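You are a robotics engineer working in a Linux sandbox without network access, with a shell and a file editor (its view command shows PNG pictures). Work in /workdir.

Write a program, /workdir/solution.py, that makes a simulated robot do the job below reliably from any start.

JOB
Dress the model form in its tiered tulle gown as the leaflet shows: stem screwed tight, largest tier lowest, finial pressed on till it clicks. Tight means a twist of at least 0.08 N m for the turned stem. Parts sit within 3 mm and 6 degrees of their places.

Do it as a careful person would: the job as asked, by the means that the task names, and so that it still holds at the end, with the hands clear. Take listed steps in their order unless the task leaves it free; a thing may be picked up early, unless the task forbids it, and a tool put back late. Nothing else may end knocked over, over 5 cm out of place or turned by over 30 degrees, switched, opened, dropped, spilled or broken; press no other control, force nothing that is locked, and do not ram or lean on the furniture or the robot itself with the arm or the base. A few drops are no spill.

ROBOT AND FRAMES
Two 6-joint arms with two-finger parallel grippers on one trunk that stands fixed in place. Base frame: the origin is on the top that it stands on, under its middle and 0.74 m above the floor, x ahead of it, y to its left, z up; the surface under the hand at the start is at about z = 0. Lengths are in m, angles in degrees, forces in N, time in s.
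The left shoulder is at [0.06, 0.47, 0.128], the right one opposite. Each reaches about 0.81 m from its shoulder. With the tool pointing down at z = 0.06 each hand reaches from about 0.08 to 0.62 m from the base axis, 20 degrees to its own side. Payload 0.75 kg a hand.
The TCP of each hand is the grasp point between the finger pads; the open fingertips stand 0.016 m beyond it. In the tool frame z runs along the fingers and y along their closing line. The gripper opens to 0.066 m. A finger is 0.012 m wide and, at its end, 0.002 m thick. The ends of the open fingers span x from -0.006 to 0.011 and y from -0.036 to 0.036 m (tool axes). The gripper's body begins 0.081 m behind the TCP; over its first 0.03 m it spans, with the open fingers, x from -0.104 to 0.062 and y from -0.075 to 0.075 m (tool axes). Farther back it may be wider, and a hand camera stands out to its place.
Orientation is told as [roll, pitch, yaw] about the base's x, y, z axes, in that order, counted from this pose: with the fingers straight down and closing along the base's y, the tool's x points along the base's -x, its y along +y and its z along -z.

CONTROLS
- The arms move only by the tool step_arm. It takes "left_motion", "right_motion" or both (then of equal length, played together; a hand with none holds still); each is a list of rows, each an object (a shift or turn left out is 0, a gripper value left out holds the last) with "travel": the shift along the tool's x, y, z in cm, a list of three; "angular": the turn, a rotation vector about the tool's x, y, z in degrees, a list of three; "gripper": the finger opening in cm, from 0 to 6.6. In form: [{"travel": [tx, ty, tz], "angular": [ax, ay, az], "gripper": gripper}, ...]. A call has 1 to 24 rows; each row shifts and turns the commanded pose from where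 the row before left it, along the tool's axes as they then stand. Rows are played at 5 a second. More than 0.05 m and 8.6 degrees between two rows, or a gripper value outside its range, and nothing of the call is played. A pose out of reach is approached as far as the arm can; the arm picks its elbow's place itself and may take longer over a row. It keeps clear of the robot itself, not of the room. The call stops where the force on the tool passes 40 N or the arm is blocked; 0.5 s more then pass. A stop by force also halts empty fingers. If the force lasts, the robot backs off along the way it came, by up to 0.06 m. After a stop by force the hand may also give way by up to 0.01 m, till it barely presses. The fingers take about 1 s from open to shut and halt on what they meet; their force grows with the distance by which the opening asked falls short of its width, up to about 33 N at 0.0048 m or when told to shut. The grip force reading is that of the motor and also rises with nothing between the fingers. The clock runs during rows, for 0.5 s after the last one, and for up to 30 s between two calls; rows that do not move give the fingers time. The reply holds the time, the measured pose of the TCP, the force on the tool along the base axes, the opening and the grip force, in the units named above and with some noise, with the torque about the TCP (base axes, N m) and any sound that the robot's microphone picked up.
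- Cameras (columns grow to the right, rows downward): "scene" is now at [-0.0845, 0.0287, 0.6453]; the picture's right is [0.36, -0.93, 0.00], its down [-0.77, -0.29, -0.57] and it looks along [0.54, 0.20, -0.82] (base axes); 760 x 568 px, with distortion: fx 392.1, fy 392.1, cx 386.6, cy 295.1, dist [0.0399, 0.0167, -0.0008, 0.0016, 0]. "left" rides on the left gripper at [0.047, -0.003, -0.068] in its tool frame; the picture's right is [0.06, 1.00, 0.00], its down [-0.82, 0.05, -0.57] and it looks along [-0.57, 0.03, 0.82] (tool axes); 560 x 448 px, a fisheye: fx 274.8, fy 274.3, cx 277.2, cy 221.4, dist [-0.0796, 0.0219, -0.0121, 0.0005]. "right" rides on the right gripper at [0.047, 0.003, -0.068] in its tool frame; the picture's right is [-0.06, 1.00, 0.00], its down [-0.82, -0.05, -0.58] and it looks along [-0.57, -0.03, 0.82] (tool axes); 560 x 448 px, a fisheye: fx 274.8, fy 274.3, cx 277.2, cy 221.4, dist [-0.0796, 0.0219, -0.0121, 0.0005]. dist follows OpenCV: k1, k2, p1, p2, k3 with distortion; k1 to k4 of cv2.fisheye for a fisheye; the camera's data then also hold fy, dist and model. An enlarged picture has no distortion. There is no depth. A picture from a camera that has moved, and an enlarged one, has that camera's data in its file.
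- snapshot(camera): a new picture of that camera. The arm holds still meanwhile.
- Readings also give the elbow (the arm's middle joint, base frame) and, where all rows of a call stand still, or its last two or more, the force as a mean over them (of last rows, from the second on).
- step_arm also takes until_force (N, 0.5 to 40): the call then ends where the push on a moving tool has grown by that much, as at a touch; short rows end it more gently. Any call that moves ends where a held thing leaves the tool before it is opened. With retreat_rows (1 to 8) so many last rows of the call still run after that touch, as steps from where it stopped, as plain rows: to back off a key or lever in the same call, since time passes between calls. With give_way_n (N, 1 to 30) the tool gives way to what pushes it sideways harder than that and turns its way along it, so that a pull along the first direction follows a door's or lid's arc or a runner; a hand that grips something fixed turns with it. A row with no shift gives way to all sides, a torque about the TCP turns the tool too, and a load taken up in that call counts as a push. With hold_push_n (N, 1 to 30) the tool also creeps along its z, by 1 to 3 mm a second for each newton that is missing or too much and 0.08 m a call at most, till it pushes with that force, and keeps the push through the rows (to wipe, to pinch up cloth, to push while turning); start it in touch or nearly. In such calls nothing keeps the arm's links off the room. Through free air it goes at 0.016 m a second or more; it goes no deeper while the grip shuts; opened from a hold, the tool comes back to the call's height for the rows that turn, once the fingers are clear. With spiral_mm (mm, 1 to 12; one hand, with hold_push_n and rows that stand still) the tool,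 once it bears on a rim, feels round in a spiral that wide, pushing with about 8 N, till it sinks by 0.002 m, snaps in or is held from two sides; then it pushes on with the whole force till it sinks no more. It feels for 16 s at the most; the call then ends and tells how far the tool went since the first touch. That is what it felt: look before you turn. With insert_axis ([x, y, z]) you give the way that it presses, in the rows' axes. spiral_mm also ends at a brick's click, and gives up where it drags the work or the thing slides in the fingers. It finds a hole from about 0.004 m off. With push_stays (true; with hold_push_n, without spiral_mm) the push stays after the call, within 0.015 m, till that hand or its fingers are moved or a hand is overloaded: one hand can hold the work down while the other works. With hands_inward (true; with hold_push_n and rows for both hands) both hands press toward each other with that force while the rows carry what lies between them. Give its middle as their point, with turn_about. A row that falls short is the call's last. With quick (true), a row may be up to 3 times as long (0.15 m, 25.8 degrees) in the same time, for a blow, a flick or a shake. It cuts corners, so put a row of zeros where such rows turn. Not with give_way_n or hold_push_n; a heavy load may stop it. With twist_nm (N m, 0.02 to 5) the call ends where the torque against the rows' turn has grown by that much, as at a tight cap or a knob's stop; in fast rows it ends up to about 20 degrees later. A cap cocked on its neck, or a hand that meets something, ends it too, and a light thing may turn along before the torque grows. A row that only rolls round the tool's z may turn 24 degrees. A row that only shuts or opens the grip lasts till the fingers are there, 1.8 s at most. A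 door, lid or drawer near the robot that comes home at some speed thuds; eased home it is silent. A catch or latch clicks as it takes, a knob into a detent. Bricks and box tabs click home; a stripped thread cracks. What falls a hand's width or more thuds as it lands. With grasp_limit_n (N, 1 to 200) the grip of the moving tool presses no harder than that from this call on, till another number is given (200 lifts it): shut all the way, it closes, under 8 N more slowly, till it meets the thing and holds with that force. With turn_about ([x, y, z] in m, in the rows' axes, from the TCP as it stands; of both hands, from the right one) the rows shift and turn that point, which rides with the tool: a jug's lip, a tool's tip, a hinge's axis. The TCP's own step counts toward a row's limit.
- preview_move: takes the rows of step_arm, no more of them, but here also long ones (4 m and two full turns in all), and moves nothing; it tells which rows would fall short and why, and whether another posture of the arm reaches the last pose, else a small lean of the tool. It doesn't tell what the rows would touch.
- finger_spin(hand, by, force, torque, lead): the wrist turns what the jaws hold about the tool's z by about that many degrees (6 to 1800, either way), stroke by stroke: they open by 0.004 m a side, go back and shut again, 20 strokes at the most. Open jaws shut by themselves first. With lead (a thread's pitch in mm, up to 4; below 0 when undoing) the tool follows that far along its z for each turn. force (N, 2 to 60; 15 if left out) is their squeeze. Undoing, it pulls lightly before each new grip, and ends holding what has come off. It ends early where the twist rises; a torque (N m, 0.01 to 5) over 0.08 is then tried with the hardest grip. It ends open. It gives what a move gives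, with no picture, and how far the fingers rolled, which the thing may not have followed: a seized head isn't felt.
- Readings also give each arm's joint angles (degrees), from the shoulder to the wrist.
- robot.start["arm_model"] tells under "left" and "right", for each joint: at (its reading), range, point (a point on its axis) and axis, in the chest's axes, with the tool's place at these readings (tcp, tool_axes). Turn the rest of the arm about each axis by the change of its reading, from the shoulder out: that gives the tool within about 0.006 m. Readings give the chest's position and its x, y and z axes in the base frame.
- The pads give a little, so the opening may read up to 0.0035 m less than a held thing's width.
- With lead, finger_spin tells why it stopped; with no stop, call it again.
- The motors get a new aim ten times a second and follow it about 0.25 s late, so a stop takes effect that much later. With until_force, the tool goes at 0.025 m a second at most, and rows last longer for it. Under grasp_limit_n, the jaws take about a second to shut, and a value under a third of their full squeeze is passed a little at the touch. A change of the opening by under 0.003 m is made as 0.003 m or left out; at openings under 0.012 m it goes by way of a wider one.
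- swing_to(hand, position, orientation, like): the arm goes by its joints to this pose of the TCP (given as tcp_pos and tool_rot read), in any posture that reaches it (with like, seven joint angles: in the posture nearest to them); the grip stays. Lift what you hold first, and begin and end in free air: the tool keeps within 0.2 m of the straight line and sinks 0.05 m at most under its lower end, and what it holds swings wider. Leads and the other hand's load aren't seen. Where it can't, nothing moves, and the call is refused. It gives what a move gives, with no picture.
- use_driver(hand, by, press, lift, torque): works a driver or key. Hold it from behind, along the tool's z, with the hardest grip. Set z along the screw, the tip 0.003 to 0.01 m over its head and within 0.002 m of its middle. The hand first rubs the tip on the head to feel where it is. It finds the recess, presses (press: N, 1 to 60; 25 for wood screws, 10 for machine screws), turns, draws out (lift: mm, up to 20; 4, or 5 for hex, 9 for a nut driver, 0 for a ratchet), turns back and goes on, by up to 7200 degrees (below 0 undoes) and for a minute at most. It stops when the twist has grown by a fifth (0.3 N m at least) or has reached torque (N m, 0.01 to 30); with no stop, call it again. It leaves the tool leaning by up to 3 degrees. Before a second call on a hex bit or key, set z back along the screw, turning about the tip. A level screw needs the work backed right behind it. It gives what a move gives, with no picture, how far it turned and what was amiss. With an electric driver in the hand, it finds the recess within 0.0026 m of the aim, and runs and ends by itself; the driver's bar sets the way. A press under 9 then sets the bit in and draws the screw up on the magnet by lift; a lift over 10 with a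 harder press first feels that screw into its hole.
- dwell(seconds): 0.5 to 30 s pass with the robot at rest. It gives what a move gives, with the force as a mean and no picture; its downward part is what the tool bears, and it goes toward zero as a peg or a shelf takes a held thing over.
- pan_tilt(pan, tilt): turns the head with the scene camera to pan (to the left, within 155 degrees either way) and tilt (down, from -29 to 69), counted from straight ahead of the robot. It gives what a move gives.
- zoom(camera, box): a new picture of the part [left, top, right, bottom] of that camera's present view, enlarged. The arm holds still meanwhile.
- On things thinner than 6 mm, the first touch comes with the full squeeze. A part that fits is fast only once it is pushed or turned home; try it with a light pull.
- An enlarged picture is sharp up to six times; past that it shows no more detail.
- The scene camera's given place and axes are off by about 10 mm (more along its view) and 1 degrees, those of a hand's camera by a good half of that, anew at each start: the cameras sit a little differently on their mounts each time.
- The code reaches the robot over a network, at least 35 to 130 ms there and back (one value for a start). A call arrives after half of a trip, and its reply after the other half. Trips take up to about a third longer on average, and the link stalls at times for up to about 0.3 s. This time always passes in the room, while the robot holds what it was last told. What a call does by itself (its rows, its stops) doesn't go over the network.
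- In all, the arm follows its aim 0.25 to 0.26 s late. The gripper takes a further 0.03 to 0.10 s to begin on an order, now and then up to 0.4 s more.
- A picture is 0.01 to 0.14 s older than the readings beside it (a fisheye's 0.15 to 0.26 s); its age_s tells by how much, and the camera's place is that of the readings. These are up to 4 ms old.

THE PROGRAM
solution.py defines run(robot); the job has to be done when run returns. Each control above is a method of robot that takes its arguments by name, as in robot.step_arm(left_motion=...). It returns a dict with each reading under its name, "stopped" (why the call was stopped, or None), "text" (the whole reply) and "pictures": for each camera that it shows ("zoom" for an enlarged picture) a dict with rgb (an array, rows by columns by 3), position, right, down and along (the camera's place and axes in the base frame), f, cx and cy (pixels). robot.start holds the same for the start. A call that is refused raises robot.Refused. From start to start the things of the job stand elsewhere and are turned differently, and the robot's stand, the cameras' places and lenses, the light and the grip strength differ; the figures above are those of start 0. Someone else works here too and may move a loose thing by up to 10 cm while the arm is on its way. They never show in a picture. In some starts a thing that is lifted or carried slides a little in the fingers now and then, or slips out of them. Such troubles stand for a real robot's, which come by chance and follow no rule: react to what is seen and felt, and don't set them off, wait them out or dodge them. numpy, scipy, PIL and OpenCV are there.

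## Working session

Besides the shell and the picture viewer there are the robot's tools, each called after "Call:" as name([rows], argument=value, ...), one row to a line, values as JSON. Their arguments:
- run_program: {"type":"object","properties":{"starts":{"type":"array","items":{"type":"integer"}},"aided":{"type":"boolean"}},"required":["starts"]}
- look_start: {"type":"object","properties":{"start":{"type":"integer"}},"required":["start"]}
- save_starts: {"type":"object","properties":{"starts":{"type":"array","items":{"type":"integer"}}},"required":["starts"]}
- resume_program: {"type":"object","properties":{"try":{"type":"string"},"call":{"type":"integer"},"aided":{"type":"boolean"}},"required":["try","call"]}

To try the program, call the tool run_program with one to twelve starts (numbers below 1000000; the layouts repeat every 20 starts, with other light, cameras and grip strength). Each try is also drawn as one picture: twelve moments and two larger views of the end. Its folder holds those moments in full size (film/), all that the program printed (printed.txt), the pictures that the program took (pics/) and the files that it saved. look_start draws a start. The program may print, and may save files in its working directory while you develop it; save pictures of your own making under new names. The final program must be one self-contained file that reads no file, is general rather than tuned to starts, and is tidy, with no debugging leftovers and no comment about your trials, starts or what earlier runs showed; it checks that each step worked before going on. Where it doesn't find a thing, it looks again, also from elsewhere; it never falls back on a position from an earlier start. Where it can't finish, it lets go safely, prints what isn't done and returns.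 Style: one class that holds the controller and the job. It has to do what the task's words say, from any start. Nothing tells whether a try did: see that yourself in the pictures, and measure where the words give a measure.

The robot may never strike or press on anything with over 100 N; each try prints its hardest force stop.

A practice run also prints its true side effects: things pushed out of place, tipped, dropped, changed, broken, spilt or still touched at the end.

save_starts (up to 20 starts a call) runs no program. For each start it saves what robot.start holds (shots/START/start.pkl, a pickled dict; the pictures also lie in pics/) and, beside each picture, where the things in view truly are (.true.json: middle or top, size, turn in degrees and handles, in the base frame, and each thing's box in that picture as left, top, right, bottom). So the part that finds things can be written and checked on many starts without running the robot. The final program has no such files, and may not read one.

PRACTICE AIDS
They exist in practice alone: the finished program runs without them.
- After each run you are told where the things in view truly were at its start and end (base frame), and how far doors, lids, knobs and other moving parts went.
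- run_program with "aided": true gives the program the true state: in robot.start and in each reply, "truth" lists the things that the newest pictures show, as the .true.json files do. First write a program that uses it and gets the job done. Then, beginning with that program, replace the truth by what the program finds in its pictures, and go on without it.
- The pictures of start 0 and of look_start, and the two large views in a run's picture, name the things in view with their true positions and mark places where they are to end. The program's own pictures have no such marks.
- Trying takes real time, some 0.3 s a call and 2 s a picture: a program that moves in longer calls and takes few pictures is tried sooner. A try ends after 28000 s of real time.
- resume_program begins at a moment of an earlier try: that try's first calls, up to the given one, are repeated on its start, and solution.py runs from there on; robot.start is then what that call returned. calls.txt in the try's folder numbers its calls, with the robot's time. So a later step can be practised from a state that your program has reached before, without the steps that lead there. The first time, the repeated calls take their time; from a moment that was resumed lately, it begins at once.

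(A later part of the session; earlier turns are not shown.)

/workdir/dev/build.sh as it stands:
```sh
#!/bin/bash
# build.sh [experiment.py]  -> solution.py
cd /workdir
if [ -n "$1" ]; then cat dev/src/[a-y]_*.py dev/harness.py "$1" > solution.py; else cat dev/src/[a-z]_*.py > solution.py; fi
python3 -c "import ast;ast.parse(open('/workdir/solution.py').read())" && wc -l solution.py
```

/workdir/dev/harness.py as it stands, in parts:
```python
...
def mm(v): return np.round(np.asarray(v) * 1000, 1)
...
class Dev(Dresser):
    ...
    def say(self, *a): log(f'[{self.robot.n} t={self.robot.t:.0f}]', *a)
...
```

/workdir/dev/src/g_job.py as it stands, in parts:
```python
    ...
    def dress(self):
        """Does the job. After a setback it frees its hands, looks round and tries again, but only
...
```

```bash
cd /workdir; sed -n 72,250p dev/src/g_job.py
```

```text
            spots.append(grid[merit.argmax()])
            merit[length(grid - spots[-1]) < 0.06] = -np.inf
        return spots

    def table_holds(self, part, tilt, over=0):
        """The holds of a part that rests with a tilt on the free spots, or so far over them."""
        cylinders = self.obstacles([part]) + self.gown(part)
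        axes = euler('ZY', np.arange(8 if tilt else 1) * 45 * DEG, tilt)[..., 2]
        height = resting_height(part.shape, axes[0]) + over
        return [self.holds(part, spot + height * UP, axis, cylinders)
                for spot in self.free_spots(part) for axis in axes]

    def plan(self, part, to_form=True, detours=0):
        """The next move of a part: which hand takes it how, and how it puts it where. It goes by
        way of the table where it has to be turned or handed on, less readily after detours."""
        def link(a, b):
            return (a.cost + b.cost).min() + 1.5

        shape = part.shape
        goal = self.form_holds(part, (shape.mouth + shape.slide) / 1000 + 0.025)
        around = self.obstacles([part, *(self.tower if self.over_form(part) else [])])
        outward = unit(min((part.pivot - base for base in SHOULDER.values()), key=length) * LEVEL)
        for short, skew in product(SHORTS, SKEWS if abs(part.axis[2]) < 0.95 else [0]):
            here = self.holds(part, part.pivot + short * outward, spin(skew * UP) @ part.axis,
                              around, spare=0.003)
            for arm, costs in zip(self.arms.values(), here.cost):
                if arm.load:
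                    here.cost[:] = np.inf
                    costs[arm.load.slant] = 0
            if here.cost.min() < np.inf:
                break
        routes = [(link(here, goal) if to_form and not short else np.inf, goal)]
        if to_form and shape is OVERTURNED:
            routes = [(link(here, a), a) for a in self.table_holds(part, TIPPING, 0.015)]
        elif routes[0][0] > 3.5 + 2 * detours:
            standing = self.table_holds(part, 0)
            onward = [min([link(a, goal)] + [link(a, b) + link(b, goal) for b in standing])
                      for a in standing]
            routes += [(link(here, a) + rest, a) for a, rest in zip(standing, onward)]
            if abs(part.axis[2]) < 0.95 and min(cost for cost, _ in routes) > 8 + 3 * detours:
                now = min(angle_between(part.axis, UP), TIPPING)
                tilt = min(np.radians(shape.tilts), key=lambda tilt: abs(tilt - now))
                lying = self.table_holds(part, tilt)
                routes += [(link(here, a) + min([link(a, goal)] + [
                    link(a, b) + rest for b, rest in zip(standing, onward)]), a) for a in lying]
        cost, there = min(routes, key=lambda route: route[0], default=(np.inf, None))
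        if cost == np.inf:
            raise Cramped(f'no hand can get at the {shape.label}')
        hand, slant = np.unravel_index((here.cost + there.cost).argmin(), here.cost.shape)
        return Record(side=list(self.arms)[hand], slant=slant, take=here.axes[hand, slant],
                      put=there.axes[hand, slant], pivot=there.pivot, axis=there.axis,
                      skew=spin(skew * UP), short=short * outward, final=there is goal)

    def in_the_way(self, part):
        """Whether the gown would come down on a loose part, or keep the hands from it."""
        beside = length((hull_points(part.shape, part.pivot, part.axis) - self.home(part))[:, :2])
        if beside.min() < HEM + 0.008:
            return part.name not in ('stem', 'cage', 'largest') and len(self.tower) < 4
        if beside.min() > 0.2:
            return False
        others = self.obstacles([part, *self.earlier(part)])
        now, later = (self.holds(part, part.pivot, part.axis, cylinders).cost.min()
                      for cylinders in (self.obstacles([part]), others + self.gown(part)))
        return later > max(3, now + 2)

    # ------------------------------------------------------------------------------ handling
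    def squeeze(self, arm, opening, force=200):
        self.send(arm, [{'gripper': 100 * opening}, {'travel': [0, 0, 0]}], grasp_limit_n=force)

    def reach_for(self, arm, part, axes, grip, short=0):
        """Looks at a part from just above, and brings the open fingers round it."""
        shape, planned_axis, opening = part.shape, part.axis, opening_for(grip.width)
        tcp = grasp_point(shape, part.pivot + short, part.axis, grip, axes)
        self.travel(arm, self.joints_for(arm.side, tcp + 0.05 * UP, axes), grip=opening)
        fit = self.sight(arm.side, shape, part.pivot, part.axis, 0.015, 0.1)
        if not fit:
            part.lost, part.refuted = True, part.refuted[-2:] + [part.pivot]
            raise Setback(f'the {shape.label} is not where it was')
        self.note(part, fit)
        axes = align(planned_axis, part.axis) @ axes
        tcp = grasp_point(shape, part.pivot + short, part.axis, grip, axes)
        tcp[2] += max(0.001 - lowest_point(tcp, axes, opening), 0)
        self.settle(arm, tcp + 0.025 * UP, axes, 0.003)
        self.settle(arm, tcp, axes, 0.0008)

    def pick(self, part, move):
        """Takes a part and lifts it. Gives the arm that holds it."""
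        arm, grip = self.use(move.side), grasp(part.shape, move.slant)
        self.reach_for(arm, part, move.take, grip, move.short)
        self.squeeze(arm, 0, GRIP_FORCE)
        tcp, axes = self.tool_pose(arm.side)
        arm.load = Record(part=part, slant=move.slant, width=grip.width,
                          pivot=undo(axes, part.pivot - tcp),
                          axis=undo(axes, move.skew @ part.axis))
        part.mark = part.fit = None
        if self.shift(arm, 0.025 * UP, rest=2)[arm.side + '_mean force'][2] < -TOUCH:
            self.settle(arm, tcp, axes, 0.001)
            self.let_go(arm)
            raise Setback(f'the {part.shape.label} does not come free')
        self.check_load(arm)
        return arm

    @staticmethod
    def holding(arm):
        return abs(arm.width - arm.load.width) < 0.006

    def check_load(self, arm):
        """Measures how a part lies in the fingers, as it may have slid or swung in them. Gives
        whether its outline shows there."""
        load, shape = arm.load, arm.load.part.shape
        if not self.holding(arm):
            raise Setback(f'the {shape.label} is not in the fingers')
        tcp, axes = self.tool_pose(arm.side)
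        pivot, axis = tcp + axes @ load.pivot, axes @ load.axis
        swung = spin(np.arange(-60, 61, 12)[:, None] * DEG * axes[:, 1]) @ axis
        fit = (self.sight(arm.side, shape, pivot, axis, 0.008, 0.15)
               or self.sight(arm.side, shape, pivot, swung, 0.02, 0.15))
        if fit:
            pivot, seen_axis = self.seen_pose(fit)
            load.pivot = undo(axes, pivot - tcp)
            if load.part.name not in FLAT or angle_between(axis, seen_axis) > 6 * DEG:
                load.axis = undo(axes, seen_axis)
        return bool(fit)

    @staticmethod
    def carrying(load, pivot, axis, axes):
        """The tool's pose, with axes near these, that gives its load a pose."""
        axes = align(axes @ load.axis, axis) @ axes
        return pivot - axes @ load.pivot, axes

    def let_go(self, arm):
        """Opens the fingers and draws them up."""
        tcp, axes = self.tool_pose(arm.side)
        load, arm.load = arm.load, None
        if load:
            load.part.pivot, load.part.axis = tcp + axes @ load.pivot, axes @ load.axis
        self.squeeze(arm, opening_for(max(arm.width, 0.02)))
        self.follow(arm, self.rise(arm.side, arm.joints, tcp[2] + 0.04)[1:], rest=2)

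    def set_down(self, arm, move):
        """Puts the load on the table; as it hangs, if it has swung far in the fingers."""
        part, hanging = arm.load.part, move.put @ arm.load.axis
        if angle_between(hanging, move.axis) > 25 * DEG:
            move.axis, move.pivot[2] = hanging, resting_height(part.shape, hanging)
        tcp, axes = self.carrying(arm.load, move.pivot, move.axis, move.put)
        self.travel(arm, self.joints_for(arm.side, tcp + 0.03 * UP, axes))
        self.check_load(arm)
        tcp, axes = self.carrying(arm.load, move.pivot, move.axis, move.put)
        self.settle(arm, tcp + 0.004 * UP, axes, 0.002)
        over = self.tool_pose(arm.side)[0][2] - tcp[2]
        if over < 0.01:  # any higher, it has met something
            self.shift(arm, -(over + 0.0015) * UP, rest=1)
        self.let_go(arm)
        fit = self.sight(arm.side, part.shape, part.pivot, move.axis, 0.015, 0.1)
        if not fit:
            part.lost = True
            raise Setback(f'the {part.shape.label} did not stay where it was put')
        self.note(part, fit)

    def to_stem(self, point, most=np.inf):
        """The level way from a point to the stem's axis, or so much of it."""
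        way = (self.parts['stem'].pivot - point) * LEVEL
        return unit(way) * min(length(way), most)

    def lower(self, arm, tcp, axes, depth, play):
        """Lowers the load toward a pose, over a peg that begins depth higher and takes an offset
        of play, till it bears. Once on the peg, it uses its play so that the form rises straight.
        Gives the height that is then left, or None if nothing bears it."""
        load = arm.load
        inward = 0 if load.part.name in UNFASTENED else self.to_stem(self.home(load.part), 0.001)
        mouth = on_axis(load.part.shape, load.pivot, load.axis, load.part.shape.mouth)
        home, free, bearing, corrections = tcp + axes @ mouth, 1.0, 0, 4
        for _ in range(30):
            now, now_axes = self.tool_pose(arm.side)
            miss = now + now_axes @ mouth - home
            over = miss[2] - depth
            if bearing > (0 if miss[2] < 0.002 or over > -0.001 else 1):
                return miss[2]
            if miss[2] < -0.005:
```

```bash
cd /workdir; cat dev/src/[a-y]_*.py > /tmp/x.py; head -5 dev/core.py; export OMP_NUM_THREADS=1; time timeout 550 python3 dev/sim.py 0 20
```

```text
import glob
exec(''.join(open(_f).read() for _f in sorted(glob.glob('/workdir/dev/src/[a-y]_*.py'))))
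np.set_printoptions(precision=3, suppress=True, linewidth=200)
def mkview(d):
    return Record(camera=d.get('camera'), f=d['f'], centre=np.array(d['centre']), size=np.array(d['rgb'].shape[1::-1]), rgb=d['rgb'], blurred={}, fields={}, tone=np.log(d['rgb'].astype('f4') + 25))
1 tower 12 moves 13 13s foot [241. 108.] [] 0
0 tower 12 moves 14 18s foot [288. 110.] [] 0
2 tower 12 moves 16 15s foot [196. 177.] [] 0
20 done 20 moves [0 0 0 0 0 0 0 0 0 0 0 0 1 5 9 4 1] span [280. 280. 280.]
real	1m52.056s
user	3m11.323s
sys	0m2.673s
```

```bash
cd /workdir; cat dev/src/e_ctrl.py
```

```text
class Dresser:
    """The controller of both arms and the job that it does."""

    def __init__(self, robot):
        self.robot = robot
        self.arms = {side: Record(side=side, sag=np.zeros(6), load=None, calibrated=False,
                                  adrift=False, snags=[]) for side in SHOULDER}
        self.clicked = False
        self.read(robot.start)
        self.lenses = dict(robot.start['pictures'])
        for side, arm in self.arms.items():
            arm.aim = arm.joints
            tcp, axes, _, _ = arm_chain(arm.joints)
            arm.camera_place = undo(axes, self.lenses[side]['position'] - SHOULDER[side] - tcp)
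            arm.camera_axes = axes.T @ camera_axes(self.lenses[side])
        self.errors = {camera: np.zeros(18) for camera in DOUBT}
        self.sightings, self.marks, self.tower = [], [], []
        self.ground = self.area = None  # what the parts covered at first, and along with now
        self.parts = {name: Record(name=name, shape=shape, pivot=TABLE_MIDDLE, axis=UP, lost=True,
                                   mark=None, fit=None, refuted=[])
                      for name, shape in SHAPES.items()}

    # ------------------------------------------------------------------------------ readings
    def read(self, reply):
        for side, arm in self.arms.items():
            axes = euler('xyz', *np.radians(reply[side + '_tool_rot'])) @ TOOL_DOWN
            arm.joints = arm_joints(reply[side + '_tcp_pos'] - SHOULDER[side], axes)
            arm.width = reply[side + '_grip_width']
        sounds = reply.get('text', '').partition('heard:')[2]
        self.clicked |= 'snap' in sounds or 'click' in sounds
        return reply

    def tool_pose(self, side, joints=None, errors=None):
        """Where a tool truly is at these readings, or now."""
        joints = self.arms[side].joints if joints is None else joints
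        errors = self.errors[side] if errors is None else errors
        tcp, axes, _, _ = arm_chain(joints + errors[:6])
        tilt = spin(errors[9:12])
        return SHOULDER[side] + errors[6:9] + apply(tilt, tcp), tilt @ axes

    def joints_for(self, side, tcp, axes):
        """The readings at which a tool truly has this pose."""
        errors = self.errors[side]
        tilt = spin(errors[9:12])
        from_shoulder = undo(tilt, tcp - SHOULDER[side] - errors[6:9])
        return arm_joints(from_shoulder, tilt.T @ axes) - errors[:6]

    def camera_reading(self, camera, picture):
        """Six numbers that tell where the robot takes a camera to be."""
        place, axes = np.array(picture['position']), camera_axes(picture)
        if camera == 'scene':
            return np.r_[place, Rotation.from_matrix(axes).as_rotvec()]
        arm = self.arms[camera]
        tool = axes @ arm.camera_axes.T
        return arm_joints(place - tool @ arm.camera_place - SHOULDER[camera], tool)

    def camera_pose(self, camera, reading=None, errors=None):
        """Where a camera truly is at a reading, or now."""
        errors = self.errors[camera] if errors is None else errors
        if camera == 'scene':
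            if reading is None:
                reading = self.camera_reading(camera, self.lenses[camera])
            place, axes = reading[..., :3], spin(reading[..., 3:])
        else:
            arm = self.arms[camera]
            tcp, tool = self.tool_pose(camera, reading, errors)
            place, axes = tcp + tool @ arm.camera_place, tool @ arm.camera_axes
        return place + axes @ errors[12:15], axes @ spin(errors[15:])

    # ------------------------------------------------------------------------------ calibration
    def misfit(self, camera, seen, errors, marks):
        """By how many standard deviations a camera's sightings miss their upright landmarks."""
        place, axes = self.camera_pose(camera, seen.reading, errors)
        miss = undo(axes, marks - place) - seen.pivot
        tilt = undo(seen.across, np.cross(seen.axis, axes[:, 2]))
        return apply(seen.weights, np.c_[miss, tilt])

    def calibrate(self):
        """Finds the robot's errors and the landmarks' places that best explain all sightings."""
        first_mark = 18 * len(DOUBT)
        doubt = np.concatenate([DOUBT[camera] * DOUBT_UNITS + 1e-7 for camera in DOUBT]
                               + [[1, 1, mark.doubt] for mark in self.marks])
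        state = np.concatenate(list(self.errors.values()) + [mark.place for mark in self.marks])
        expected = np.r_[np.zeros(first_mark), state[first_mark:]]
        expected[first_mark + 2::3] = [mark.height for mark in self.marks]
        groups = []
        for index, camera in enumerate(DOUBT):
            fits = [vars(fit) for fit in self.sightings if fit.camera == camera]
            if fits:
                keys = ('reading', 'pivot', 'axis', 'across', 'weights', 'mark')
                seen = Record(**{key: np.array([fit[key] for fit in fits]) for key in keys})
                own = np.tile(18 * index + np.arange(18), (len(fits), 1))
                columns = np.c_[own, first_mark + 3 * seen.mark[:, None] + [0, 1, 2]]
                groups.append((camera, seen, columns))
        for tolerance in (1e5, 1e3, 100, 15, 15):
            normal, pull = np.diag(doubt ** -2.0), (expected - state) / doubt ** 2
            for camera, seen, columns in groups:
                nudged = state[columns] + np.vstack([np.zeros(21), 1e-6 * np.eye(21)])[:, None]
                misses = np.array([self.misfit(camera, seen, x[0, :18], x[:, 18:]) for x in nudged])
                slopes = np.moveaxis(misses[1:] - misses[0], 0, 1) / 1e-6
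                trust = 1 / (1 + np.sum(misses[0] ** 2, 1) / tolerance)
                for at, slope, miss, weight in zip(columns, slopes, misses[0], trust):
                    normal[np.ix_(at, at)] += weight * slope @ slope.T
                    pull[at] -= weight * slope @ miss
            state = state + np.linalg.solve(normal, pull)
        self.errors = dict(zip(DOUBT, state[:first_mark].reshape(-1, 18)))
        for mark, place in zip(self.marks, state[first_mark:].reshape(-1, 3)):
            mark.place = place
        for part in self.parts.values():
            if part.mark is not None:
                part.pivot, part.axis = self.marks[part.mark].place, UP
            elif part.fit is not None:
                part.pivot, part.axis = self.resting_pose(part, part.fit)

    def seen_pose(self, fit):
        """The pivot and axis of a fitted outline in the base frame."""
        place, axes = self.camera_pose(fit.camera, fit.reading)
        return place + axes @ fit.pivot, axes @ fit.axis

    def level(self, part, axis):
        """The height that a part's pivot has on the form or, if it isn't there, on the table."""
        return self.home(part)[2] if part in self.tower else resting_height(part.shape, axis)

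    def land(self, part, eye, rays, level):
        """Where rays come down to a part's level. A loose part may have fallen on the foot."""
        low, high = (eye + rays * (z - eye[2]) / rays[..., 2:] for z in (level, level + FOOT_TOP))
        if not self.tower or part in self.tower:
            return low
        return np.where(length((high - self.tower[0].pivot)[..., :2])[..., None] < 0.048, high, low)

    def resting_pose(self, part, fit):
        """The same as seen_pose, but the head camera takes the distance from the part's level."""
        pivot, axis = self.seen_pose(fit)
        if fit.camera != 'scene':
            return pivot, axis
        axis = UP if axis[2] > np.cos(15 * DEG) else axis
        eye, _ = self.camera_pose(fit.camera, fit.reading)
        return self.land(part, eye, pivot - eye, self.level(part, axis)), axis

    def note(self, part, fit):
        """Takes over where a part was seen. One that stands upright also serves as a landmark."""
        pivot, axis = self.resting_pose(part, fit)
        height = self.level(part, UP)
        standing = axis[2] > np.cos(15 * DEG)
        if all(arm.calibrated for arm in self.arms.values()):
            standing &= abs(pivot[2] - height) < 0.005
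            if length(pivot - part.pivot) > 0.004:
                part.mark = None
        if part.lost or not standing:
            part.mark = None
        part.fit, part.lost = fit, False
        if standing:
            if part.mark is None:
                part.mark = len(self.marks)
                doubt = 0.0005 if part in self.tower[1:] else 0.0002
                self.marks.append(Record(place=pivot, height=height, doubt=doubt))
            fit.mark = part.mark
            fit.across, fit.weights = fit_weights(fit)
            self.sightings.append(fit)
        self.calibrate()

    # ------------------------------------------------------------------------------ looking
    def view(self, camera, point, radius):
        """An enlarged picture of a ball, or None if that camera doesn't see it."""
        place, axes = self.camera_pose(camera)
        lens, local = self.lenses[camera], undo(axes, point - place)
        size = np.array(lens['rgb'].shape[1::-1])
        middle = lens_pixel(lens, local)
        if local[2] < 0.03 or (middle < 15).any() or (middle > size - 15).any():
            return None
        across = align(UP, unit(local))[:, :2].T * radius
        half = np.max([abs(lens_pixel(lens, local + way) - middle) for way in across], 0)
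        half = size * np.clip((half / size).max(), 1 / 12, 0.49)
        middle = np.clip(middle, half, size - half)
        box = np.r_[middle - half, middle + half].astype(int).tolist()
        picture = self.robot.zoom(camera=camera, box=box)['pictures']['zoom']
        rgb, reading = picture['rgb'], self.camera_reading(camera, picture)
        place, axes = self.camera_pose(camera, reading)
        return Record(camera=camera, reading=reading, place=place, axes=axes, f=picture['f'],
                      centre=np.array([picture['cx'], picture['cy']]), rgb=rgb, blurred={},
                      fields={}, size=np.array(rgb.shape[1::-1]), tone=np.log(rgb + np.float32(25)))

    def fit_in(self, view, shape, pivot, axes, reach, tilt_doubt):
        """Seeks a part in a view, within reach of a place and with its axis near one of axes."""
        axes = np.atleast_2d(axes)
        if abs(axes[:, 2].mean()) < 0.5:
            shape = LYING.get(shape.label, shape)
        fit = best_fit(view, shape, (pivot - view.place) @ view.axes, axes @ view.axes, reach,
                       tilt_doubt)
        if fit:
            fit.camera, fit.reading = view.camera, view.reading
        return fit

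    def sight(self, camera, shape, pivot, axis, reach=0.008, tilt_doubt=0.05):
        """Measures a part that should be near a pose. None if it isn't there."""
        for search in [reach] + [0.005] * (reach > 0.025):
            view = self.view(camera, pivot, shape.ball / 1000 + search)
            fit = view and self.fit_in(view, shape, pivot, axis, search, tilt_doubt)
            if not fit or fit.power < 0.27:
                return None
            pivot, axis = self.seen_pose(fit)
        if (shape.mouth and camera != 'scene' and self.arms[camera].calibrated
                and pivot[2] < resting_height(shape, axis) - 0.007):
            return None  # the tiers have the same hub, and this one is a smaller tier's
        return fit if fit.power > 0.33 and lightness_agrees(view, shape, fit) else None

    # ------------------------------------------------------------------------------ room
    def obstacles(self, but=()):
        """Cylinders around the robot's body and the parts that stand about."""
        held = [arm.load.part for arm in self.arms.values() if arm.load]
        cylinders = list(BODY)
        for part in self.parts.values():
            if not part.lost and part not in [*held, *but]:
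                cylinders += hull_cylinders(part.shape, part.pivot, part.axis)
        return cylinders

    def outside(self, points):
        """How far points lie outside the area of the parts."""
        sides = self.area.equations
        return (points[..., :2] @ sides[:, :2].T + sides[:, 2]).max(-1)

    def clearance(self, side, joints, points, cylinders):
        """For each posture, how near the arm and these points (tool axes) come to anything.
        Outside the parts' area low things may stand, and behind it tall ones."""
        tcp, axes = self.tool_pose(side, joints)
        _, _, wrist, elbow = arm_chain(joints)
        hand = tcp[:, None] + np.einsum('nij,pj->npi', axes, points)
        links = [elbow * share for share in (0.5, 0.75)]
        links += [elbow + (wrist - elbow) * share for share in np.linspace(0, 1, 7)]
        links = SHOULDER[side] + np.stack(links, 1)
        x, z = hand[..., 0], hand[..., 2]
        room = [gap(hand, cylinders), np.where(points[:, 2] < -0.02, z, z + 0.02)]
        if self.area:
            room += [np.maximum(0.04 - self.outside(hand), z - 0.055),
                     np.maximum(self.area.max_bound[0] + 0.025 + 0.2 * z - x, z - 0.3)]
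        return np.minimum(np.min(room, (0, 2)), gap(links, cylinders).min(1) - 0.04)

    def permitted(self, arm, tcp, axes):
        """Whether the robot lets a hand come down to a pose, and a little nearer to its base."""
        tcp = tcp + 0.004 * unit((SHOULDER[arm.side] - tcp) * LEVEL)
        way = self.joints_for(arm.side, tcp + np.linspace(0.06, -0.002, 4)[:, None] * UP, axes)
        if base_distance(way).min() > BASE_ZONE:
            return True
        rows = motion_rows(np.vstack([np.linspace(arm.aim, way[0], 4), way[1:]]))
        return 'body' not in self.robot.preview_move(**{arm.side + '_motion': rows})['text']

    # ------------------------------------------------------------------------------ moving
    def send(self, arm, rows, **options):
        """Has an arm play rows. Gives the reply; a stop raises a Setback."""
        reply = self.read(self.robot.step_arm(**{arm.side + '_motion': rows}, **options))
        if reply['stopped'] or 'out of reach' in reply['text']:
            arm.aim, arm.adrift = arm.joints, True
            raise Setback(f"the {arm.side} arm stopped: {reply['stopped'] or 'out of reach'}")
        return reply

    def play(self, arm, path, grip=None, rest=0):
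        """Commands a path of joint angles. Gives the last reply."""
        knots = np.array([arm.aim, *path])
        fine = np.vstack([np.linspace(a, b, 8, endpoint=False) for a, b in zip(knots, knots[1:])]
                         + [knots[-1:]])
        shifts, turns = pose_steps(fine)
        effort = np.r_[0, np.cumsum(np.maximum(length(shifts) / 0.035, length(turns) / 7.5))]
        stops = np.linspace(0, effort[-1], int(effort[-1]) + 2)
        aims = np.stack([np.interp(stops, effort, joint) for joint in fine.T], 1)
        rows = motion_rows(aims) + [{'travel': [0, 0, 0]}] * rest
        if grip is not None:
            rows[0]['gripper'] = 100 * grip
        for first in range(0, len(rows), 24):
            reply = self.send(arm, rows[first:first + 24])
        arm.aim = aims[-1]
        return reply

    @staticmethod
    def friction(joints):
        """By how much each joint trails its command when it moves back and when it moves on."""
        tcp, _, wrist, elbow = arm_chain(joints)
        outward = np.array([np.cos(joints[0]), np.sin(joints[0]), 0])
        load = (0.68 * elbow + 0.65 * wrist + 0.32 * tcp) @ outward
        return (np.array([-0.18, -0.1 - 3.2 * load, -0.35, -0.15, -0.22, -0.18]) * DEG,
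                np.array([0.18, 0.45, 0.35, 0.15, 0.22, 0.18]) * DEG)

    def follow(self, arm, path, **options):
        """Moves along a path of joint angles, commanding as far ahead as friction asks for."""
        lag, before, aims = arm.aim - arm.joints - arm.sag, arm.joints, []
        for last, goal in zip([before, *path], path):
            lag = np.clip(lag + LEAD * (goal - last), *self.friction(goal))
            aims.append(goal + arm.sag + lag)
        reply = self.play(arm, aims, **options)
        back, on = self.friction(arm.joints)
        way = path[-1] - (path[-2] if len(path) > 1 else before)
        moved = (abs(arm.joints - before) > 0.15 * DEG) & (abs(way) > 0.1 * DEG)
        lag = arm.aim - arm.joints
        arm.sag = np.where(moved, lag - np.where(way > 0, on, back),
                           np.clip(arm.sag, lag - on, lag - back))
        return reply

    def line(self, arm, tcp, axes):
        """Joint angles along the straight way to a pose."""
        start, start_axes = self.tool_pose(arm.side)
        share = np.linspace(0, 1, int(length(tcp - start) / 0.02) + 2)[1:, None]
        turns = spin(share * Rotation.from_matrix(axes @ start_axes.T).as_rotvec())
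        path = self.joints_for(arm.side, start + share * (tcp - start), turns @ start_axes)
        if joint_room(path).min() < -4 * DEG:
            raise Setback(f'the {arm.side} arm does not reach')
        return path

    def settle(self, arm, tcp, axes, within):
        """Brings the fingertips that near to a pose, or to rest over what they meet before."""
        for attempt in range(12):
            now, now_axes = self.tool_pose(arm.side)
            miss = now - tcp + PINCH * (now_axes - axes)[:, 2]
            if length(miss * [1, 1, 0.7]) < within * max(1, attempt / 4):
                return
            sag, reply = arm.sag, self.follow(arm, self.line(arm, tcp, axes), rest=2)
            over = self.tool_pose(arm.side)[0][2] - tcp[2]
            if reply[arm.side + '_mean force'][2] > TOUCH and over > 0.0005:
                arm.sag, tcp = sag, tcp + (over + 0.0007) * UP
                self.follow(arm, self.line(arm, tcp, axes), rest=2)

    def shift(self, arm, way, **options):
        tcp, axes = self.tool_pose(arm.side)
        return self.follow(arm, self.line(arm, tcp + way, axes), **options)

    def rise(self, side, joints, level):
        """Joint angles straight up to a level; where the arm runs out, up from the shoulder."""
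        tcp, axes = self.tool_pose(side, joints)
        path, straight = [joints], True
        for height in np.arange(0.02, level - tcp[2] + 0.015, 0.02):
            goal = self.joints_for(side, tcp + height * UP, axes)
            straight = straight and joint_room(goal) > -2 * DEG
            path.append(goal if straight else path[-1] - [0, 0.045, 0, 0, 0, 0])

    def route(self, arm, start, goal, points):
        """The room that a way between two postures leaves, and that way: up as far as needed,
        across, and down."""
        cylinders, best = self.obstacles(), None
        wanted = 0.03 if arm.calibrated else 0.06
        for level in np.arange(0.04, 0.47, 0.03):
            up, down = self.rise(arm.side, start, level), self.rise(arm.side, goal, level)
            count = int(abs(down[-1] - up[-1]).max() / (5 * DEG)) + 8
            across = np.linspace(up[-1], down[-1], count)
            gaps = [self.clearance(arm.side, leg, points, cylinders) for leg in (up, across, down)]
            room = min(gaps[1].min(), *(leg.min() + max(wanted - leg[0], 0) for leg in gaps[::2]))
            if best is None or room > best[0] + 0.002:
                best = room, [*up[1:], *down[::-1]]
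            if room > wanted - 0.003:
                break
        return best

    def travel(self, arm, goal, **options):
        """Goes to a posture; by way of the parked one if there is no room otherwise."""
        points = hand_points(max(arm.width, options.get('grip', 0)))
        if arm.load:
            load = arm.load
            points = np.vstack([points, hull_points(load.part.shape, load.pivot, load.axis)])
        for stops in ([arm.joints, goal], [arm.joints, PARKED[arm.side], goal]):
            rooms, paths = zip(*(self.route(arm, a, b, points) for a, b in zip(stops, stops[1:])))
            if min(rooms) > 0.005:
                self.follow(arm, sum(paths, []), rest=2, **options)
                return
        arm.snags += [goal, goal]
        raise Setback(f'the {arm.side} arm finds no free way')

    def swing(self, arm, aim):
        """Commands a posture outright, whatever the arm's command was before."""
        tcp, axes, _, _ = arm_chain(aim)
        turn = Rotation.from_matrix(axes @ TOOL_DOWN).as_euler('xyz', degrees=True)
        mirror = -1 if arm.side == 'left' else 1
        like = np.insert(aim / DEG * [mirror, 1, 1, mirror, 1, mirror], 2, 0)
        self.read(self.robot.swing_to(hand=arm.side, position=(SHOULDER[arm.side] + tcp).tolist(),
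                                      orientation=turn.tolist(), like=like.tolist()))
        arm.aim, arm.adrift = aim, False

    @staticmethod
    def from_parked(arm):
        return abs(arm.joints - PARKED[arm.side]).max()

    def park(self, arm):
        if self.from_parked(arm) > 4 * DEG:
            self.travel(arm, PARKED[arm.side])

    def park_both(self):
        for arm in sorted(self.arms.values(), key=self.from_parked, reverse=True):
            self.park(arm)

    def use(self, side):
        """Clears the way for one arm."""
        self.park(self.arms['right' if side == 'left' else 'left'])
        return self.arms[side]

    def viewpoints(self, arm, point, distance):
        """Postures with room to spare from which a hand's camera looks at a point."""
        heading, lean = np.meshgrid(np.arange(24) * 15 * DEG, np.array([-15, 0, 15, 30]) * DEG)
        axes = tool_axes(heading.ravel(), lean.ravel())
        tcp = point - distance * unit(axes[..., 2] - 0.2 * axes[..., 0])
        joints = self.joints_for(arm.side, tcp, axes)
        joints = joints[(joint_room(joints) > 8 * DEG) & (base_distance(joints) > BASE_ZONE)]
        if len(joints) == 0:
            return joints
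        room = self.clearance(arm.side, joints, hand_points(WIDE_OPEN), self.obstacles())
        return joints[room > (0.025 if arm.calibrated else 0.05)]

    def in_open_view(self, side, point):
        """Whether a point lies in the half of a hand's picture that the fingers leave free."""
        place, axes = self.camera_pose(side)
        local = undo(axes, point - place)
        return local[1] < -0.05 * local[2] and abs(local[0]) < local[2] < 0.35

    def calibrate_arm(self, arm):
        """Looks at the big parts from postures as different as can be."""
        marks = [part for part in self.parts.values()
                 if part.shape.hull[0][0] > 50 and part.mark is not None and not part.lost]
        options = [(part, joints) for part in marks if part.name != 'foot'
                   for joints in self.viewpoints(arm, part.pivot, 0.1)
                   if abs(joints[5]) < 110 * DEG and abs(joints[3]) < 60 * DEG]
        postures, seen, weights = [], {}, np.array([1.5, 1, 1, 1, 1.5, 0.5])
        for _ in range(10):
            if not options or len(postures) == 6:
                break
            choices = np.array([joints for _, joints in options])
            merit = -posture_cost(choices)
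            if postures:
                merit = length((choices[:, None] - postures) * weights).min(1)
            part, joints = options[merit.argmax()]
            self.travel(arm, joints, grip=WIDE_OPEN)
            near = [other for other in marks if other is part
                    or self.in_open_view(arm.side, other.pivot)]
            for other in sorted(near, key=lambda other: length(other.pivot - part.pivot))[:3]:
                reach = (0.06, 0.045, 0.03, 0.02)[min(len(postures), 3)]
                fit = self.sight(arm.side, other.shape, other.pivot, UP, reach, 0.1)
                if fit:
                    self.note(other, fit)
                    seen[other.name] = other
                if other is part and fit:
                    postures.append(joints)
                elif other is part:
                    options = [option for option in options if option[0] is not part]
        self.park(arm)
        for part in seen.values():
            if not self.sight('scene', part.shape, part.pivot, UP, 0.004):
                self.sightings = [fit for fit in self.sightings
                                  if fit.camera != arm.side or fit.mark != part.mark]
        self.calibrate()
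        arm.calibrated = True
```

```bash
cd /workdir; cat dev/src/f_find.py; cat dev/src/z_run.py; cat dev/harness.py; cat dev/full.py
```

```text
    # ------------------------------------------------------------------------------ finding
    def survey(self, camera, points, radius):
        """Wide views round these points, with their colours told apart."""
        views = list(filter(None, (self.view(camera, point, radius) for point in points)))
        for view in views:
            view.colours = colour_shares(view)
        return views

    def hidden(self, eye, point, but=()):
        """Whether a point lies in or, seen from the eye, behind a part or an arm's base."""
        ray = point + np.linspace(0, 0.6, 40)[:, None] * (eye - point)
        return gap(ray, self.obstacles(but)[1:]).min() < -0.003

    def likely_places(self, view, part, tilt):
        """Rows (likeness, pivot, axis) of where a view suggests that a part rests with a tilt."""
        shape, rows = part.shape, [np.zeros((0, 7))]
        radius = int(shape.hull[0][0] / 1000 * view.f * -view.axes[2, 2] / view.place[2]) + 1
        near, far = (cv2.blur(view.colours[shape.colours[0]], (k * radius,) * 2) for k in (2, 4))
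        step = max(2, radius // 8)
        spots = np.argwhere((near - far)[::step, ::step] > 0.1 / len(shape.colours) ** 3) * step
        rays = np.c_[(spots[:, ::-1] - view.centre) / view.f, np.ones(len(spots))] @ view.axes.T
        rays = rays[rays[:, 2] < -0.3]
        for axis in euler('ZY', np.arange(16 if tilt else 1) * 22.5 * DEG, tilt * DEG)[..., 2]:
            offset = middle_of(shape, np.zeros(3), axis)
            pivots = self.land(part, view.place, rays, self.level(part, axis) + offset[2]) - offset
            pivots = pivots[(abs(pivots - TABLE_MIDDLE)[:, :2] < TABLE_REACH).all(1)][:30000]
            if len(pivots):
                score = likeness(view, shape, pivots, axis)
                rows.append(np.c_[score, pivots, np.tile(axis, (len(pivots), 1))][score > 0.15])
        return np.vstack(rows)

    def guesses(self, views, part, tilt):
        """Places at which both the colours and the outline of a part show in the views."""
        shape, guesses = part.shape, []
        fan = spin(np.arange(-21, 22, 7)[:, None] * DEG * UP) if tilt else np.eye(3)
        reach = 0.022 if part.name == 'bodice' else 0.005 + shape.hull[0][0] / 5000
        rows = np.vstack([self.likely_places(view, part, tilt) for view in views])
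        for _ in range(20 if tilt else 8):
            if len(rows) == 0:
                break
            pivot, axis = rows[rows[:, 0].argmax(), 1:].reshape(2, 3)
            alike = length(rows[:, 1:4] - pivot) < 0.008 + shape.hull[0][0] / 1200
            rows = rows[~alike | (rows[:, 4:] @ axis < 0.85)]
            middle = middle_of(shape, pivot, axis)
            view = min(views, key=lambda view: abs(
                pixels(view, (middle - view.place) @ view.axes) / view.size - 0.5).max())
            fit = (not self.hidden(view.place, middle)
                   and self.fit_in(view, shape, pivot, fan @ axis, reach, 0.2 if tilt else 0.03))
            if not fit or fit.power < 0.36:
                continue
            pivot, axis = self.resting_pose(part, fit)
            look = ruff_shape(view, pivot) if part.name == 'ruff' else shape
            like = likeness(view, look, pivot, axis)[0]
            refuted = any(length(pivot - place) < 0.02 for place in part.refuted)
            if like > 0.22 and not (refuted and view.camera == 'scene'):
                merit = like ** 2 * fit.power ** 3 * (1 if tilt == shape.tilts[0] else 0.6)
                guesses.append(Record(part=part, shape=look, fit=fit, merit=merit,
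                                      offset=middle_of(shape, pivot, axis) - view.place))
        return guesses

    def identify(self, views, parts):
        """Shares out the things in the views among these parts, and looks at each closely."""
        for view in views:
            view.place, view.axes = self.camera_pose(view.camera, view.reading)
        guesses = [guess for part in parts for tilt in part.shape.tilts if views
                   for guess in self.guesses(views, part, tilt)]
        things, scores, chosen = [], np.zeros((len(parts), len(guesses))), {}
        for guess in sorted(guesses, key=lambda guess: -guess.merit):
            near = [k for k, ray in enumerate(things) if length(np.cross(ray, guess.offset)) < 0.03]
            if not near:
                things.append(unit(guess.offset))
            cell = parts.index(guess.part), near[0] if near else len(things) - 1
            if cell not in chosen:
                scores[cell], chosen[cell] = guess.merit, guess
        for cell in zip(*linear_sum_assignment(scores, maximize=True)):
            if cell in chosen:
                part, fit = chosen[cell].part, chosen[cell].fit
                part.shape = chosen[cell].shape
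                fit = self.sight(fit.camera, part.shape, *self.resting_pose(part, fit), 0.004)
                if fit:
                    self.note(part, fit)

    def lost_parts(self):
        return [part for part in self.parts.values() if part.lost]

    def search_by_head(self):
        if self.lost_parts():
            self.park_both()
            tiles = [np.array([x, y, 0.03]) for x in (0.15, 0.4) for y in (-0.1, 0.18, 0.46)]
            views = self.survey('scene', tiles, 0.2)
            if not self.sightings:  # the foot's size tells how far the table is
                self.identify(views, [self.parts['foot']])
            self.identify(views, self.lost_parts())

    def look_from(self, point, distance, variant=0):
        """Takes a hand's camera to an easy viewpoint of a point. Gives its arm, or None."""
        options = []
        for arm in self.arms.values():
            joints = self.viewpoints(arm, point, distance)
            if len(joints):
                costs = posture_cost(joints) + 0.1 * length(joints - arm.joints)
                eyes, _ = self.camera_pose(arm.side, joints)
                options += [(cost, arm.side, posture) for cost, posture, eye
                            in zip(costs, joints, eyes) if not self.hidden(eye, point + 0.02 * UP)]
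        if not options:
            return None
        options.sort(key=lambda option: option[0])
        _, side, posture = options[7 * variant % len(options)]
        self.travel(self.use(side), posture, grip=WIDE_OPEN)
        return self.arms[side]

    def search_by_hand(self, part):
        """Looks for a part where it was, then where the head can't see, then all over."""
        eye, _ = self.camera_pose('scene')
        grid = np.mgrid[0.08:0.53:0.04, -0.24:0.63:0.04, 0.02:1].reshape(3, -1).T
        grid = grid[gap(grid, self.obstacles()) > 0.015]
        urgency = np.array([self.hidden(eye, spot) for spot in grid]) - length(grid - part.pivot)
        spot = part.pivot * LEVEL + 0.02 * UP
        while part.lost and len(grid):
            arm = self.look_from(spot, 0.16)
            if arm:
                self.identify(self.survey(arm.side, [spot], 0.14), self.lost_parts())
            unseen = length(grid - spot) > (0.085 if arm else 0.01)
            grid, urgency = grid[unseen], urgency[unseen]
            spot = grid[urgency.argmax()] if len(grid) else None
        if part.lost:
            raise Setback(f'the {part.shape.label} is nowhere to be seen')

    def check_table(self):
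        """Looks whether the loose parts are where they were, and seeks those that aren't."""
        self.park_both()
        view, = self.survey('scene', [TABLE_MIDDLE], 0.42)
        for part in self.parts.values():
            shape, pivot, axis = part.shape, part.pivot, part.axis
            if (not part.lost and part not in self.tower
                    and not self.hidden(view.place, middle_of(shape, pivot, axis), [part])
                    and likeness(view, shape, pivot, axis)[0] < 0.45):
                part.lost = not self.sight('scene', shape, pivot, axis, 0.004)
        self.search_by_head()

    def look_on_form(self, part):
        """Seeks a part at its place on the form with a hand's camera."""
        for variant in range(2):
            arm = self.look_from(self.home(part) + 0.01 * UP, 0.07, variant)
            fit = arm and self.sight(arm.side, WORN[part.name], self.home(part), UP, 0.02, 0.2)
            if fit and fit.power > 0.36 and self.seen_pose(fit)[0][2] > self.home(part)[2] - 0.004:
                return fit
        return None

    def over_form(self, part):
        return bool(self.tower) and length((part.pivot - self.home(part))[:2]) < 0.03

    def miss(self, fit, place):
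        return length(self.seen_pose(fit)[0] - place)

    def askew(self, part, fit):
        """Whether a sighting shows a skirt (the cage or a tier) that is tilted."""
        return bool(fit and part.shape.mouth) and self.seen_pose(fit)[1][2] < np.cos(4 * DEG)

    def right_skirt(self, part):
        """Stands a lost skirt on the table, if it hangs on the form or leans where it fell."""
        if not (self.tower and part.shape.mouth):
            return
        top = self.tower[-1].pivot
        axes = euler('ZY', np.arange(24) * 45 * DEG, np.repeat([10, 24, 38], 8) * DEG)[..., 2]
        for spot in (top + 0.03 * UP, np.r_[part.pivot[:2], self.level(part, UP)]):
            self.park_both()
            view = self.view('scene', spot, 0.12)
            fit = view and self.fit_in(view, part.shape, spot, axes, 0.08, 0.2)
            if not self.askew(part, fit) or fit.power < 0.33:
                continue
            pivot, axis = self.seen_pose(fit)
            arm = self.look_from(pivot, 0.08)
            fit = arm and self.sight(arm.side, part.shape, pivot, axis, 0.03, 0.2)
            if self.askew(part, fit) and fit.power > 0.45 and self.miss(fit, top) > 0.012:
                self.note(part, fit)
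                self.put_aside(part)
                return

    def check_form(self):
        """Measures the top of the form afresh. A part that is gone from there counts as lost."""
        part = self.next_part()
        if self.tower and (part.lost or self.over_form(part)):
            fit = self.look_on_form(part)
            part.lost = not fit
            if fit:
                self.note(part, fit)
                if part.name != 'stem':  # any other part hides the one under it
                    return
        while self.tower:
            top = self.tower[-1]
            fit = self.sight('scene', WORN[top.name], top.pivot, UP, 0.008)
            if not fit or self.askew(top, fit) or self.miss(fit, top.pivot) > 0.012:
                fit = self.look_on_form(top)
            if fit and not self.askew(top, fit):
                self.note(top, fit)
                return
            self.tower.pop().lost = True
            self.right_skirt(top)



def run(robot):
    Dresser(robot).dress()


# ================================================================== DEV HARNESS
import pickle, time, sys, os, traceback, builtins
sys.path.insert(0, '/workdir/dev')
import vis
np.set_printoptions(precision=3, suppress=True, linewidth=200)
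LOGF = None
def log(*a):
    global LOGF
    if LOGF is None: LOGF = open('dev.log', 'a')
    builtins.print(*a, file=LOGF, flush=True)
def mm(v): return np.round(np.asarray(v) * 1000, 1)
class Counted:
    def __init__(s, robot, n=0):
        s.r = robot; s.n = n; s.start = robot.start; s.Refused = robot.Refused; s.truth = {}; s.t = 0; s.last = None; s.cap = n + 2000; s.t0 = time.time()
        s.take(robot.start)
    def take(s, d):
        for t in d.get('truth', []) or []:
            if t['name'] in vis.NAMES: s.truth[vis.NAMES[t['name']]] = dict(t, n=s.n)
        if 'time_s' in d: s.t = d['time_s']; s.last = d
    def __getattr__(s, k):
        f = getattr(s.r, k)
        def g(**kw):
            if s.n > s.cap or time.time() - s.t0 > 1800: raise RuntimeError('harness cap')
            d = f(**kw); s.n += 1; s.take(d)
            extra = [l for l in d['text'].split('\n') if l and not l.startswith(('time_s', 'left_', 'right_', 'chest', 'head pan', 'left joints allow', 'right joints allow', 'stops so far'))]
            if extra and k not in ('zoom', 'snapshot', 'preview_move'): log(f'   [{s.n}] {k} NOTE', ' | '.join(extra)[:400])
            return d
        return g
class Dev(Dresser):
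    quiet = False
    def __init__(self, robot, state=None):
        if state:
            d = pickle.load(open(state, 'rb')); n = d.pop('n'); tr = d.pop('truth')
            super().__init__(Record(start=pickle.load(open('/workdir/shots/0/start.pkl', 'rb'))))
            self.__dict__.update(d)
            self.robot = Counted(robot, n); self.robot.truth = {**tr, **self.robot.truth}
            if 'left_tcp_pos' in robot.start: self.read(robot.start)
            for p in self.parts.values(): p.shape = SHAPES[p.name]
            for a in self.arms.values(): a.__dict__.setdefault('snags', [])
            if 'ground' not in d: self.ground = self.area.points
        else:
            super().__init__(Counted(robot))
        globals()['print'] = lambda *a: (self.say('PRINT', *a), builtins.print(*a))
    def say(self, *a): log(f'[{self.robot.n} t={self.robot.t:.0f}]', *a)
    def checkpoint(self, tag):
        d = {k: v for k, v in self.__dict__.items() if k != 'robot'}; d['n'] = self.robot.n; d['truth'] = self.robot.truth
        os.makedirs('states', exist_ok=True)
        pickle.dump(d, open(f'states/{self.robot.n}.pkl', 'wb')); self.say('CHECKPOINT', tag)
    def step(self):
        self.read(self.robot.dwell(seconds=0.5)); self.checkpoint(self.next_part().name); return super().step()
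    def guesses(self, views, part, tilt):
        self.quiet = True
        try: G = super().guesses(views, part, tilt)
        finally: self.quiet = False
        if G: self.say('  guesses', part.name, tilt, [(round(1000 * g.merit), mm(self.resting_pose(part, g.fit)[0]).round().tolist()) for g in sorted(G, key=lambda g: -g.merit)[:2]])
        return G
    def survey(self, camera, points, radius):
        V = super().survey(camera, points, radius); os.makedirs('fits', exist_ok=True)
        for k, v in enumerate(V):
            tag = f'fits/{self.robot.n - len(V) + 1 + k:04d}_{camera}_survey'
            cv2.imwrite(tag + '.jpg', v.rgb[..., ::-1], [1, 93])
            pickle.dump(dict(view=dict(camera=v.camera, reading=v.reading, f=v.f, centre=v.centre, size=v.size), pose=(v.place, v.axes)), open(tag + '.pkl', 'wb'))
        return V
    def fit_in(self, view, shape, pivot, axes, reach, tilt_doubt):
        fit = super().fit_in(view, shape, pivot, axes, reach, tilt_doubt)
        if self.quiet: return fit
        name = [k for k, s in SHAPES.items() if s.label == shape.label][0]
        im = (255 * (view.rgb / 255.) ** 0.7).astype('u1')
        if fit:
            p, a = self.seen_pose(fit)
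            self.say(f'  fit {view.camera} {name} r{1000*reach:.0f} pw {fit.power:.2f} at', mm(p), 'mv', mm(p - pivot), f'tilt {np.degrees(angle_between(a, UP)):.1f} dt {np.degrees(angle_between(a, np.array(axes)).min()):.1f}')
            for u in trace(view, shape, fit.pivot, fit.axis, 8)[1]: cv2.circle(im, tuple((u * 16).round().astype(int).tolist()), 14, (0, 255, 0), -1, cv2.LINE_AA, 4)
        else: self.say(f'  fit {view.camera} {name} NONE')
        os.makedirs('fits', exist_ok=True); tag = f'fits/{self.robot.n:04d}_{view.camera}_{name}'
        cv2.imwrite(tag + '.jpg', im[..., ::-1], [1, 80])
        cv2.imwrite(tag + '.raw.webp', view.rgb[..., ::-1], [cv2.IMWRITE_WEBP_QUALITY, 90, ])
        pickle.dump(dict(view=dict(camera=view.camera, reading=view.reading, f=view.f, centre=view.centre, size=view.size), pose=self.camera_pose(view.camera, view.reading), name=name, worn=shape is WORN[name], pivot=pivot, axes=axes, reach=reach, tilt_doubt=tilt_doubt, fit=fit and vars(fit), truth=self.robot.truth.get(name)), open(tag + '.pkl', 'wb'))
        return fit
    def calibrate_arm(self, arm):
        super().calibrate_arm(arm)
        for c, e in self.errors.items(): self.say(' errors', c, np.round(e / DOUBT_UNITS, 1).tolist())
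    def plan(self, part, *a, **k):
        m = super().plan(part, *a, **k); lean = lambda x: np.degrees(np.arctan2(-x[2, 0], -x[2, 2])).round()
        self.say('MOVE', part.name, m.side, 'from', mm(part.pivot).round(), 'FORM' if m.final else 'to', mm(m.pivot).round(), 'lean', lean(m.take), lean(m.put), 'END' * int(m.slant == ENDWISE), 'SKEW' * int(m.skew[0, 0] < 0.999)); return m
    def pick(self, part, move):
        arm = super().pick(part, move); state(self, arm, 'picked'); return arm
    def settle(self, arm, tcp, axes, within):
        rows = []
        def follow(arm, path, **kw):
            r = Dev.follow(self, arm, path, **kw); t, a = self.tool_pose(arm.side); x = mm(t - tcp + PINCH * (a - axes)[:, 2])
            rows.append(f"{x[0]},{x[1]},{x[2]}:{r[arm.side + '_mean force'][2]:.0f}"); return r
        old = self.__dict__.get('follow'); self.follow = follow
        try: super().settle(arm, tcp, axes, within)
        finally:
            del self.follow
            if old: self.follow = old
            if len(rows) > 3 or any(int(r.split(':')[1]) > 7 for r in rows): self.say('   settle', mm(within), 'z', mm(tcp[2] - PINCH), ' '.join(rows))
    def follow(self, arm, path, **kw):
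        q0, a0, s0 = arm.joints, arm.aim, arm.sag; r = super().follow(arm, path, **kw)
        with open('moves.txt', 'a') as f: f.write(' '.join(f'{v:.5f}' for v in np.r_[self.robot.n, arm.side == 'left', bool(arm.load), len(path), q0, a0, s0, path[-1], arm.aim, arm.joints, r.get(arm.side + '_mean force', r[arm.side + '_force'])]) + '\n')
        return r
    def lower(self, arm, tcp, axes, depth, play):
        rows = []; load = arm.load; mouth = on_axis(load.part.shape, load.pivot, load.axis, load.part.shape.mouth); res = 'exc'
        def follow(arm, path, **kw):
            r = Dev.follow(self, arm, path, **kw); t, a = self.tool_pose(arm.side); x = mm(t + a @ mouth - tcp - axes @ mouth)
            rows.append(f"{x[0]},{x[1]},{x[2]}:{r[arm.side + '_mean force'][2]:.1f}"); return r
        self.follow = follow
        try: res = super().lower(arm, tcp, axes, depth, play)
        finally:
            del self.follow
            self.say('LOWER', load.part.name, 'left', mm(res) if isinstance(res, float) else res, ' '.join(rows))
        return res
    def roll(self, arm, angle, lead=0):
        T = super().roll(arm, angle, lead); self.rolls = getattr(self, 'rolls', []) + [f'{100*T:.0f}' if lead else '|']; return T
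    def stroke(self, arm, end):
        R = self.robot; dw = R.__getattr__('dwell')
        def dwell(**k):
            d = dw(**k); self.rolls.append(f"({100 * d[arm.side + '_ft_torque'][2]:.0f})"); return d
        R.dwell = dwell
        try: return super().stroke(arm, end)
        finally: del R.dwell; self.rolls.append(f"<F{R.last[arm.side + '_force'][2]:.0f} ff{R.last[arm.side + '_finger_force']:.0f}>")
    def screw(self, part):
        self.rolls = []; self.read(self.robot.dwell(seconds=0.5)); self.checkpoint('screw')
        try: return super().screw(part)
        finally: self.say('SCREW', ' '.join(self.rolls))
    def press(self, part):
        rows = []; self.read(self.robot.dwell(seconds=0.5)); self.checkpoint('press')
        def follow(arm, path, **kw):
            r = Dev.follow(self, arm, path, **kw)
            if arm.width < 0.025: rows.append(f"{mm(self.tool_pose(arm.side)[0][2])}:{r.get(arm.side + '_mean force', [0, 0, 0])[2]:.0f}:w{mm(arm.width)}")
            return r
        self.follow = follow
        try: return super().press(part)
        finally: del self.follow; self.say('PRESS', ' '.join(rows))
    def put_on(self, part):
        super().put_on(part); self.say('DONE', part.name, mm(part.pivot), self.robot.truth.get(part.name, {}).get('centre'))
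def state(D, arm, tag='', ref=None):
    tcp, axes = D.tool_pose(arm.side); r = D.robot.last; s = arm.side
    F = np.array(r.get(s + '_mean force', r[s + '_force'])); x = ''
    if arm.load: x = f'load {mm(on_axis(arm.load.part.shape, arm.load.pivot, arm.load.axis, arm.load.part.shape.grip))}'
    D.say(tag, x, 'F', F, 'w', mm(arm.width), 'ff', r[s + '_finger_force'])
def shot(D, cam, point, rad, tag):
    v = D.view(cam, point, rad)
    if v: os.makedirs('fits', exist_ok=True); cv2.imwrite(f'fits/{D.robot.n:04d}_{cam}_{tag}.jpg', (255 * (v.rgb[..., ::-1] / 255.) ** 0.7).astype('u1'))
def guard(f):
    def g(robot):
        try: f(robot)
        except Exception: log(traceback.format_exc()); builtins.print(traceback.format_exc()[-500:])
    return g
@guard
def run(robot):
    D = Dev(robot); D.dress(); D.say('END cpu', round(time.process_time()))
```

```bash
cd /workdir; cat > dev/e73.py <<'EOF'
class Short(Dev):
    def plan(self, part, *a, **k):
        done = self.__dict__.setdefault('shorted', set())
        first = part.name in ('stem', 'sash', 'bodice', 'ruff', 'choker', 'finial') and part.name not in done and not any(x.load for x in self.arms.values())
        done.add(part.name)
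        globals()['SHORTS'] = (0.008, 0) if first else (0, 0.004, 0.008)
        m = super().plan(part, *a, **k); self.say('SHORT', mm(m.short)); return m
@guard
def run(robot):
    D = Short(robot); D.dress(); D.say('END cpu', round(time.process_time()))
EOF
dev/build.sh dev/e73.py
```

```text
1984 solution.py
```

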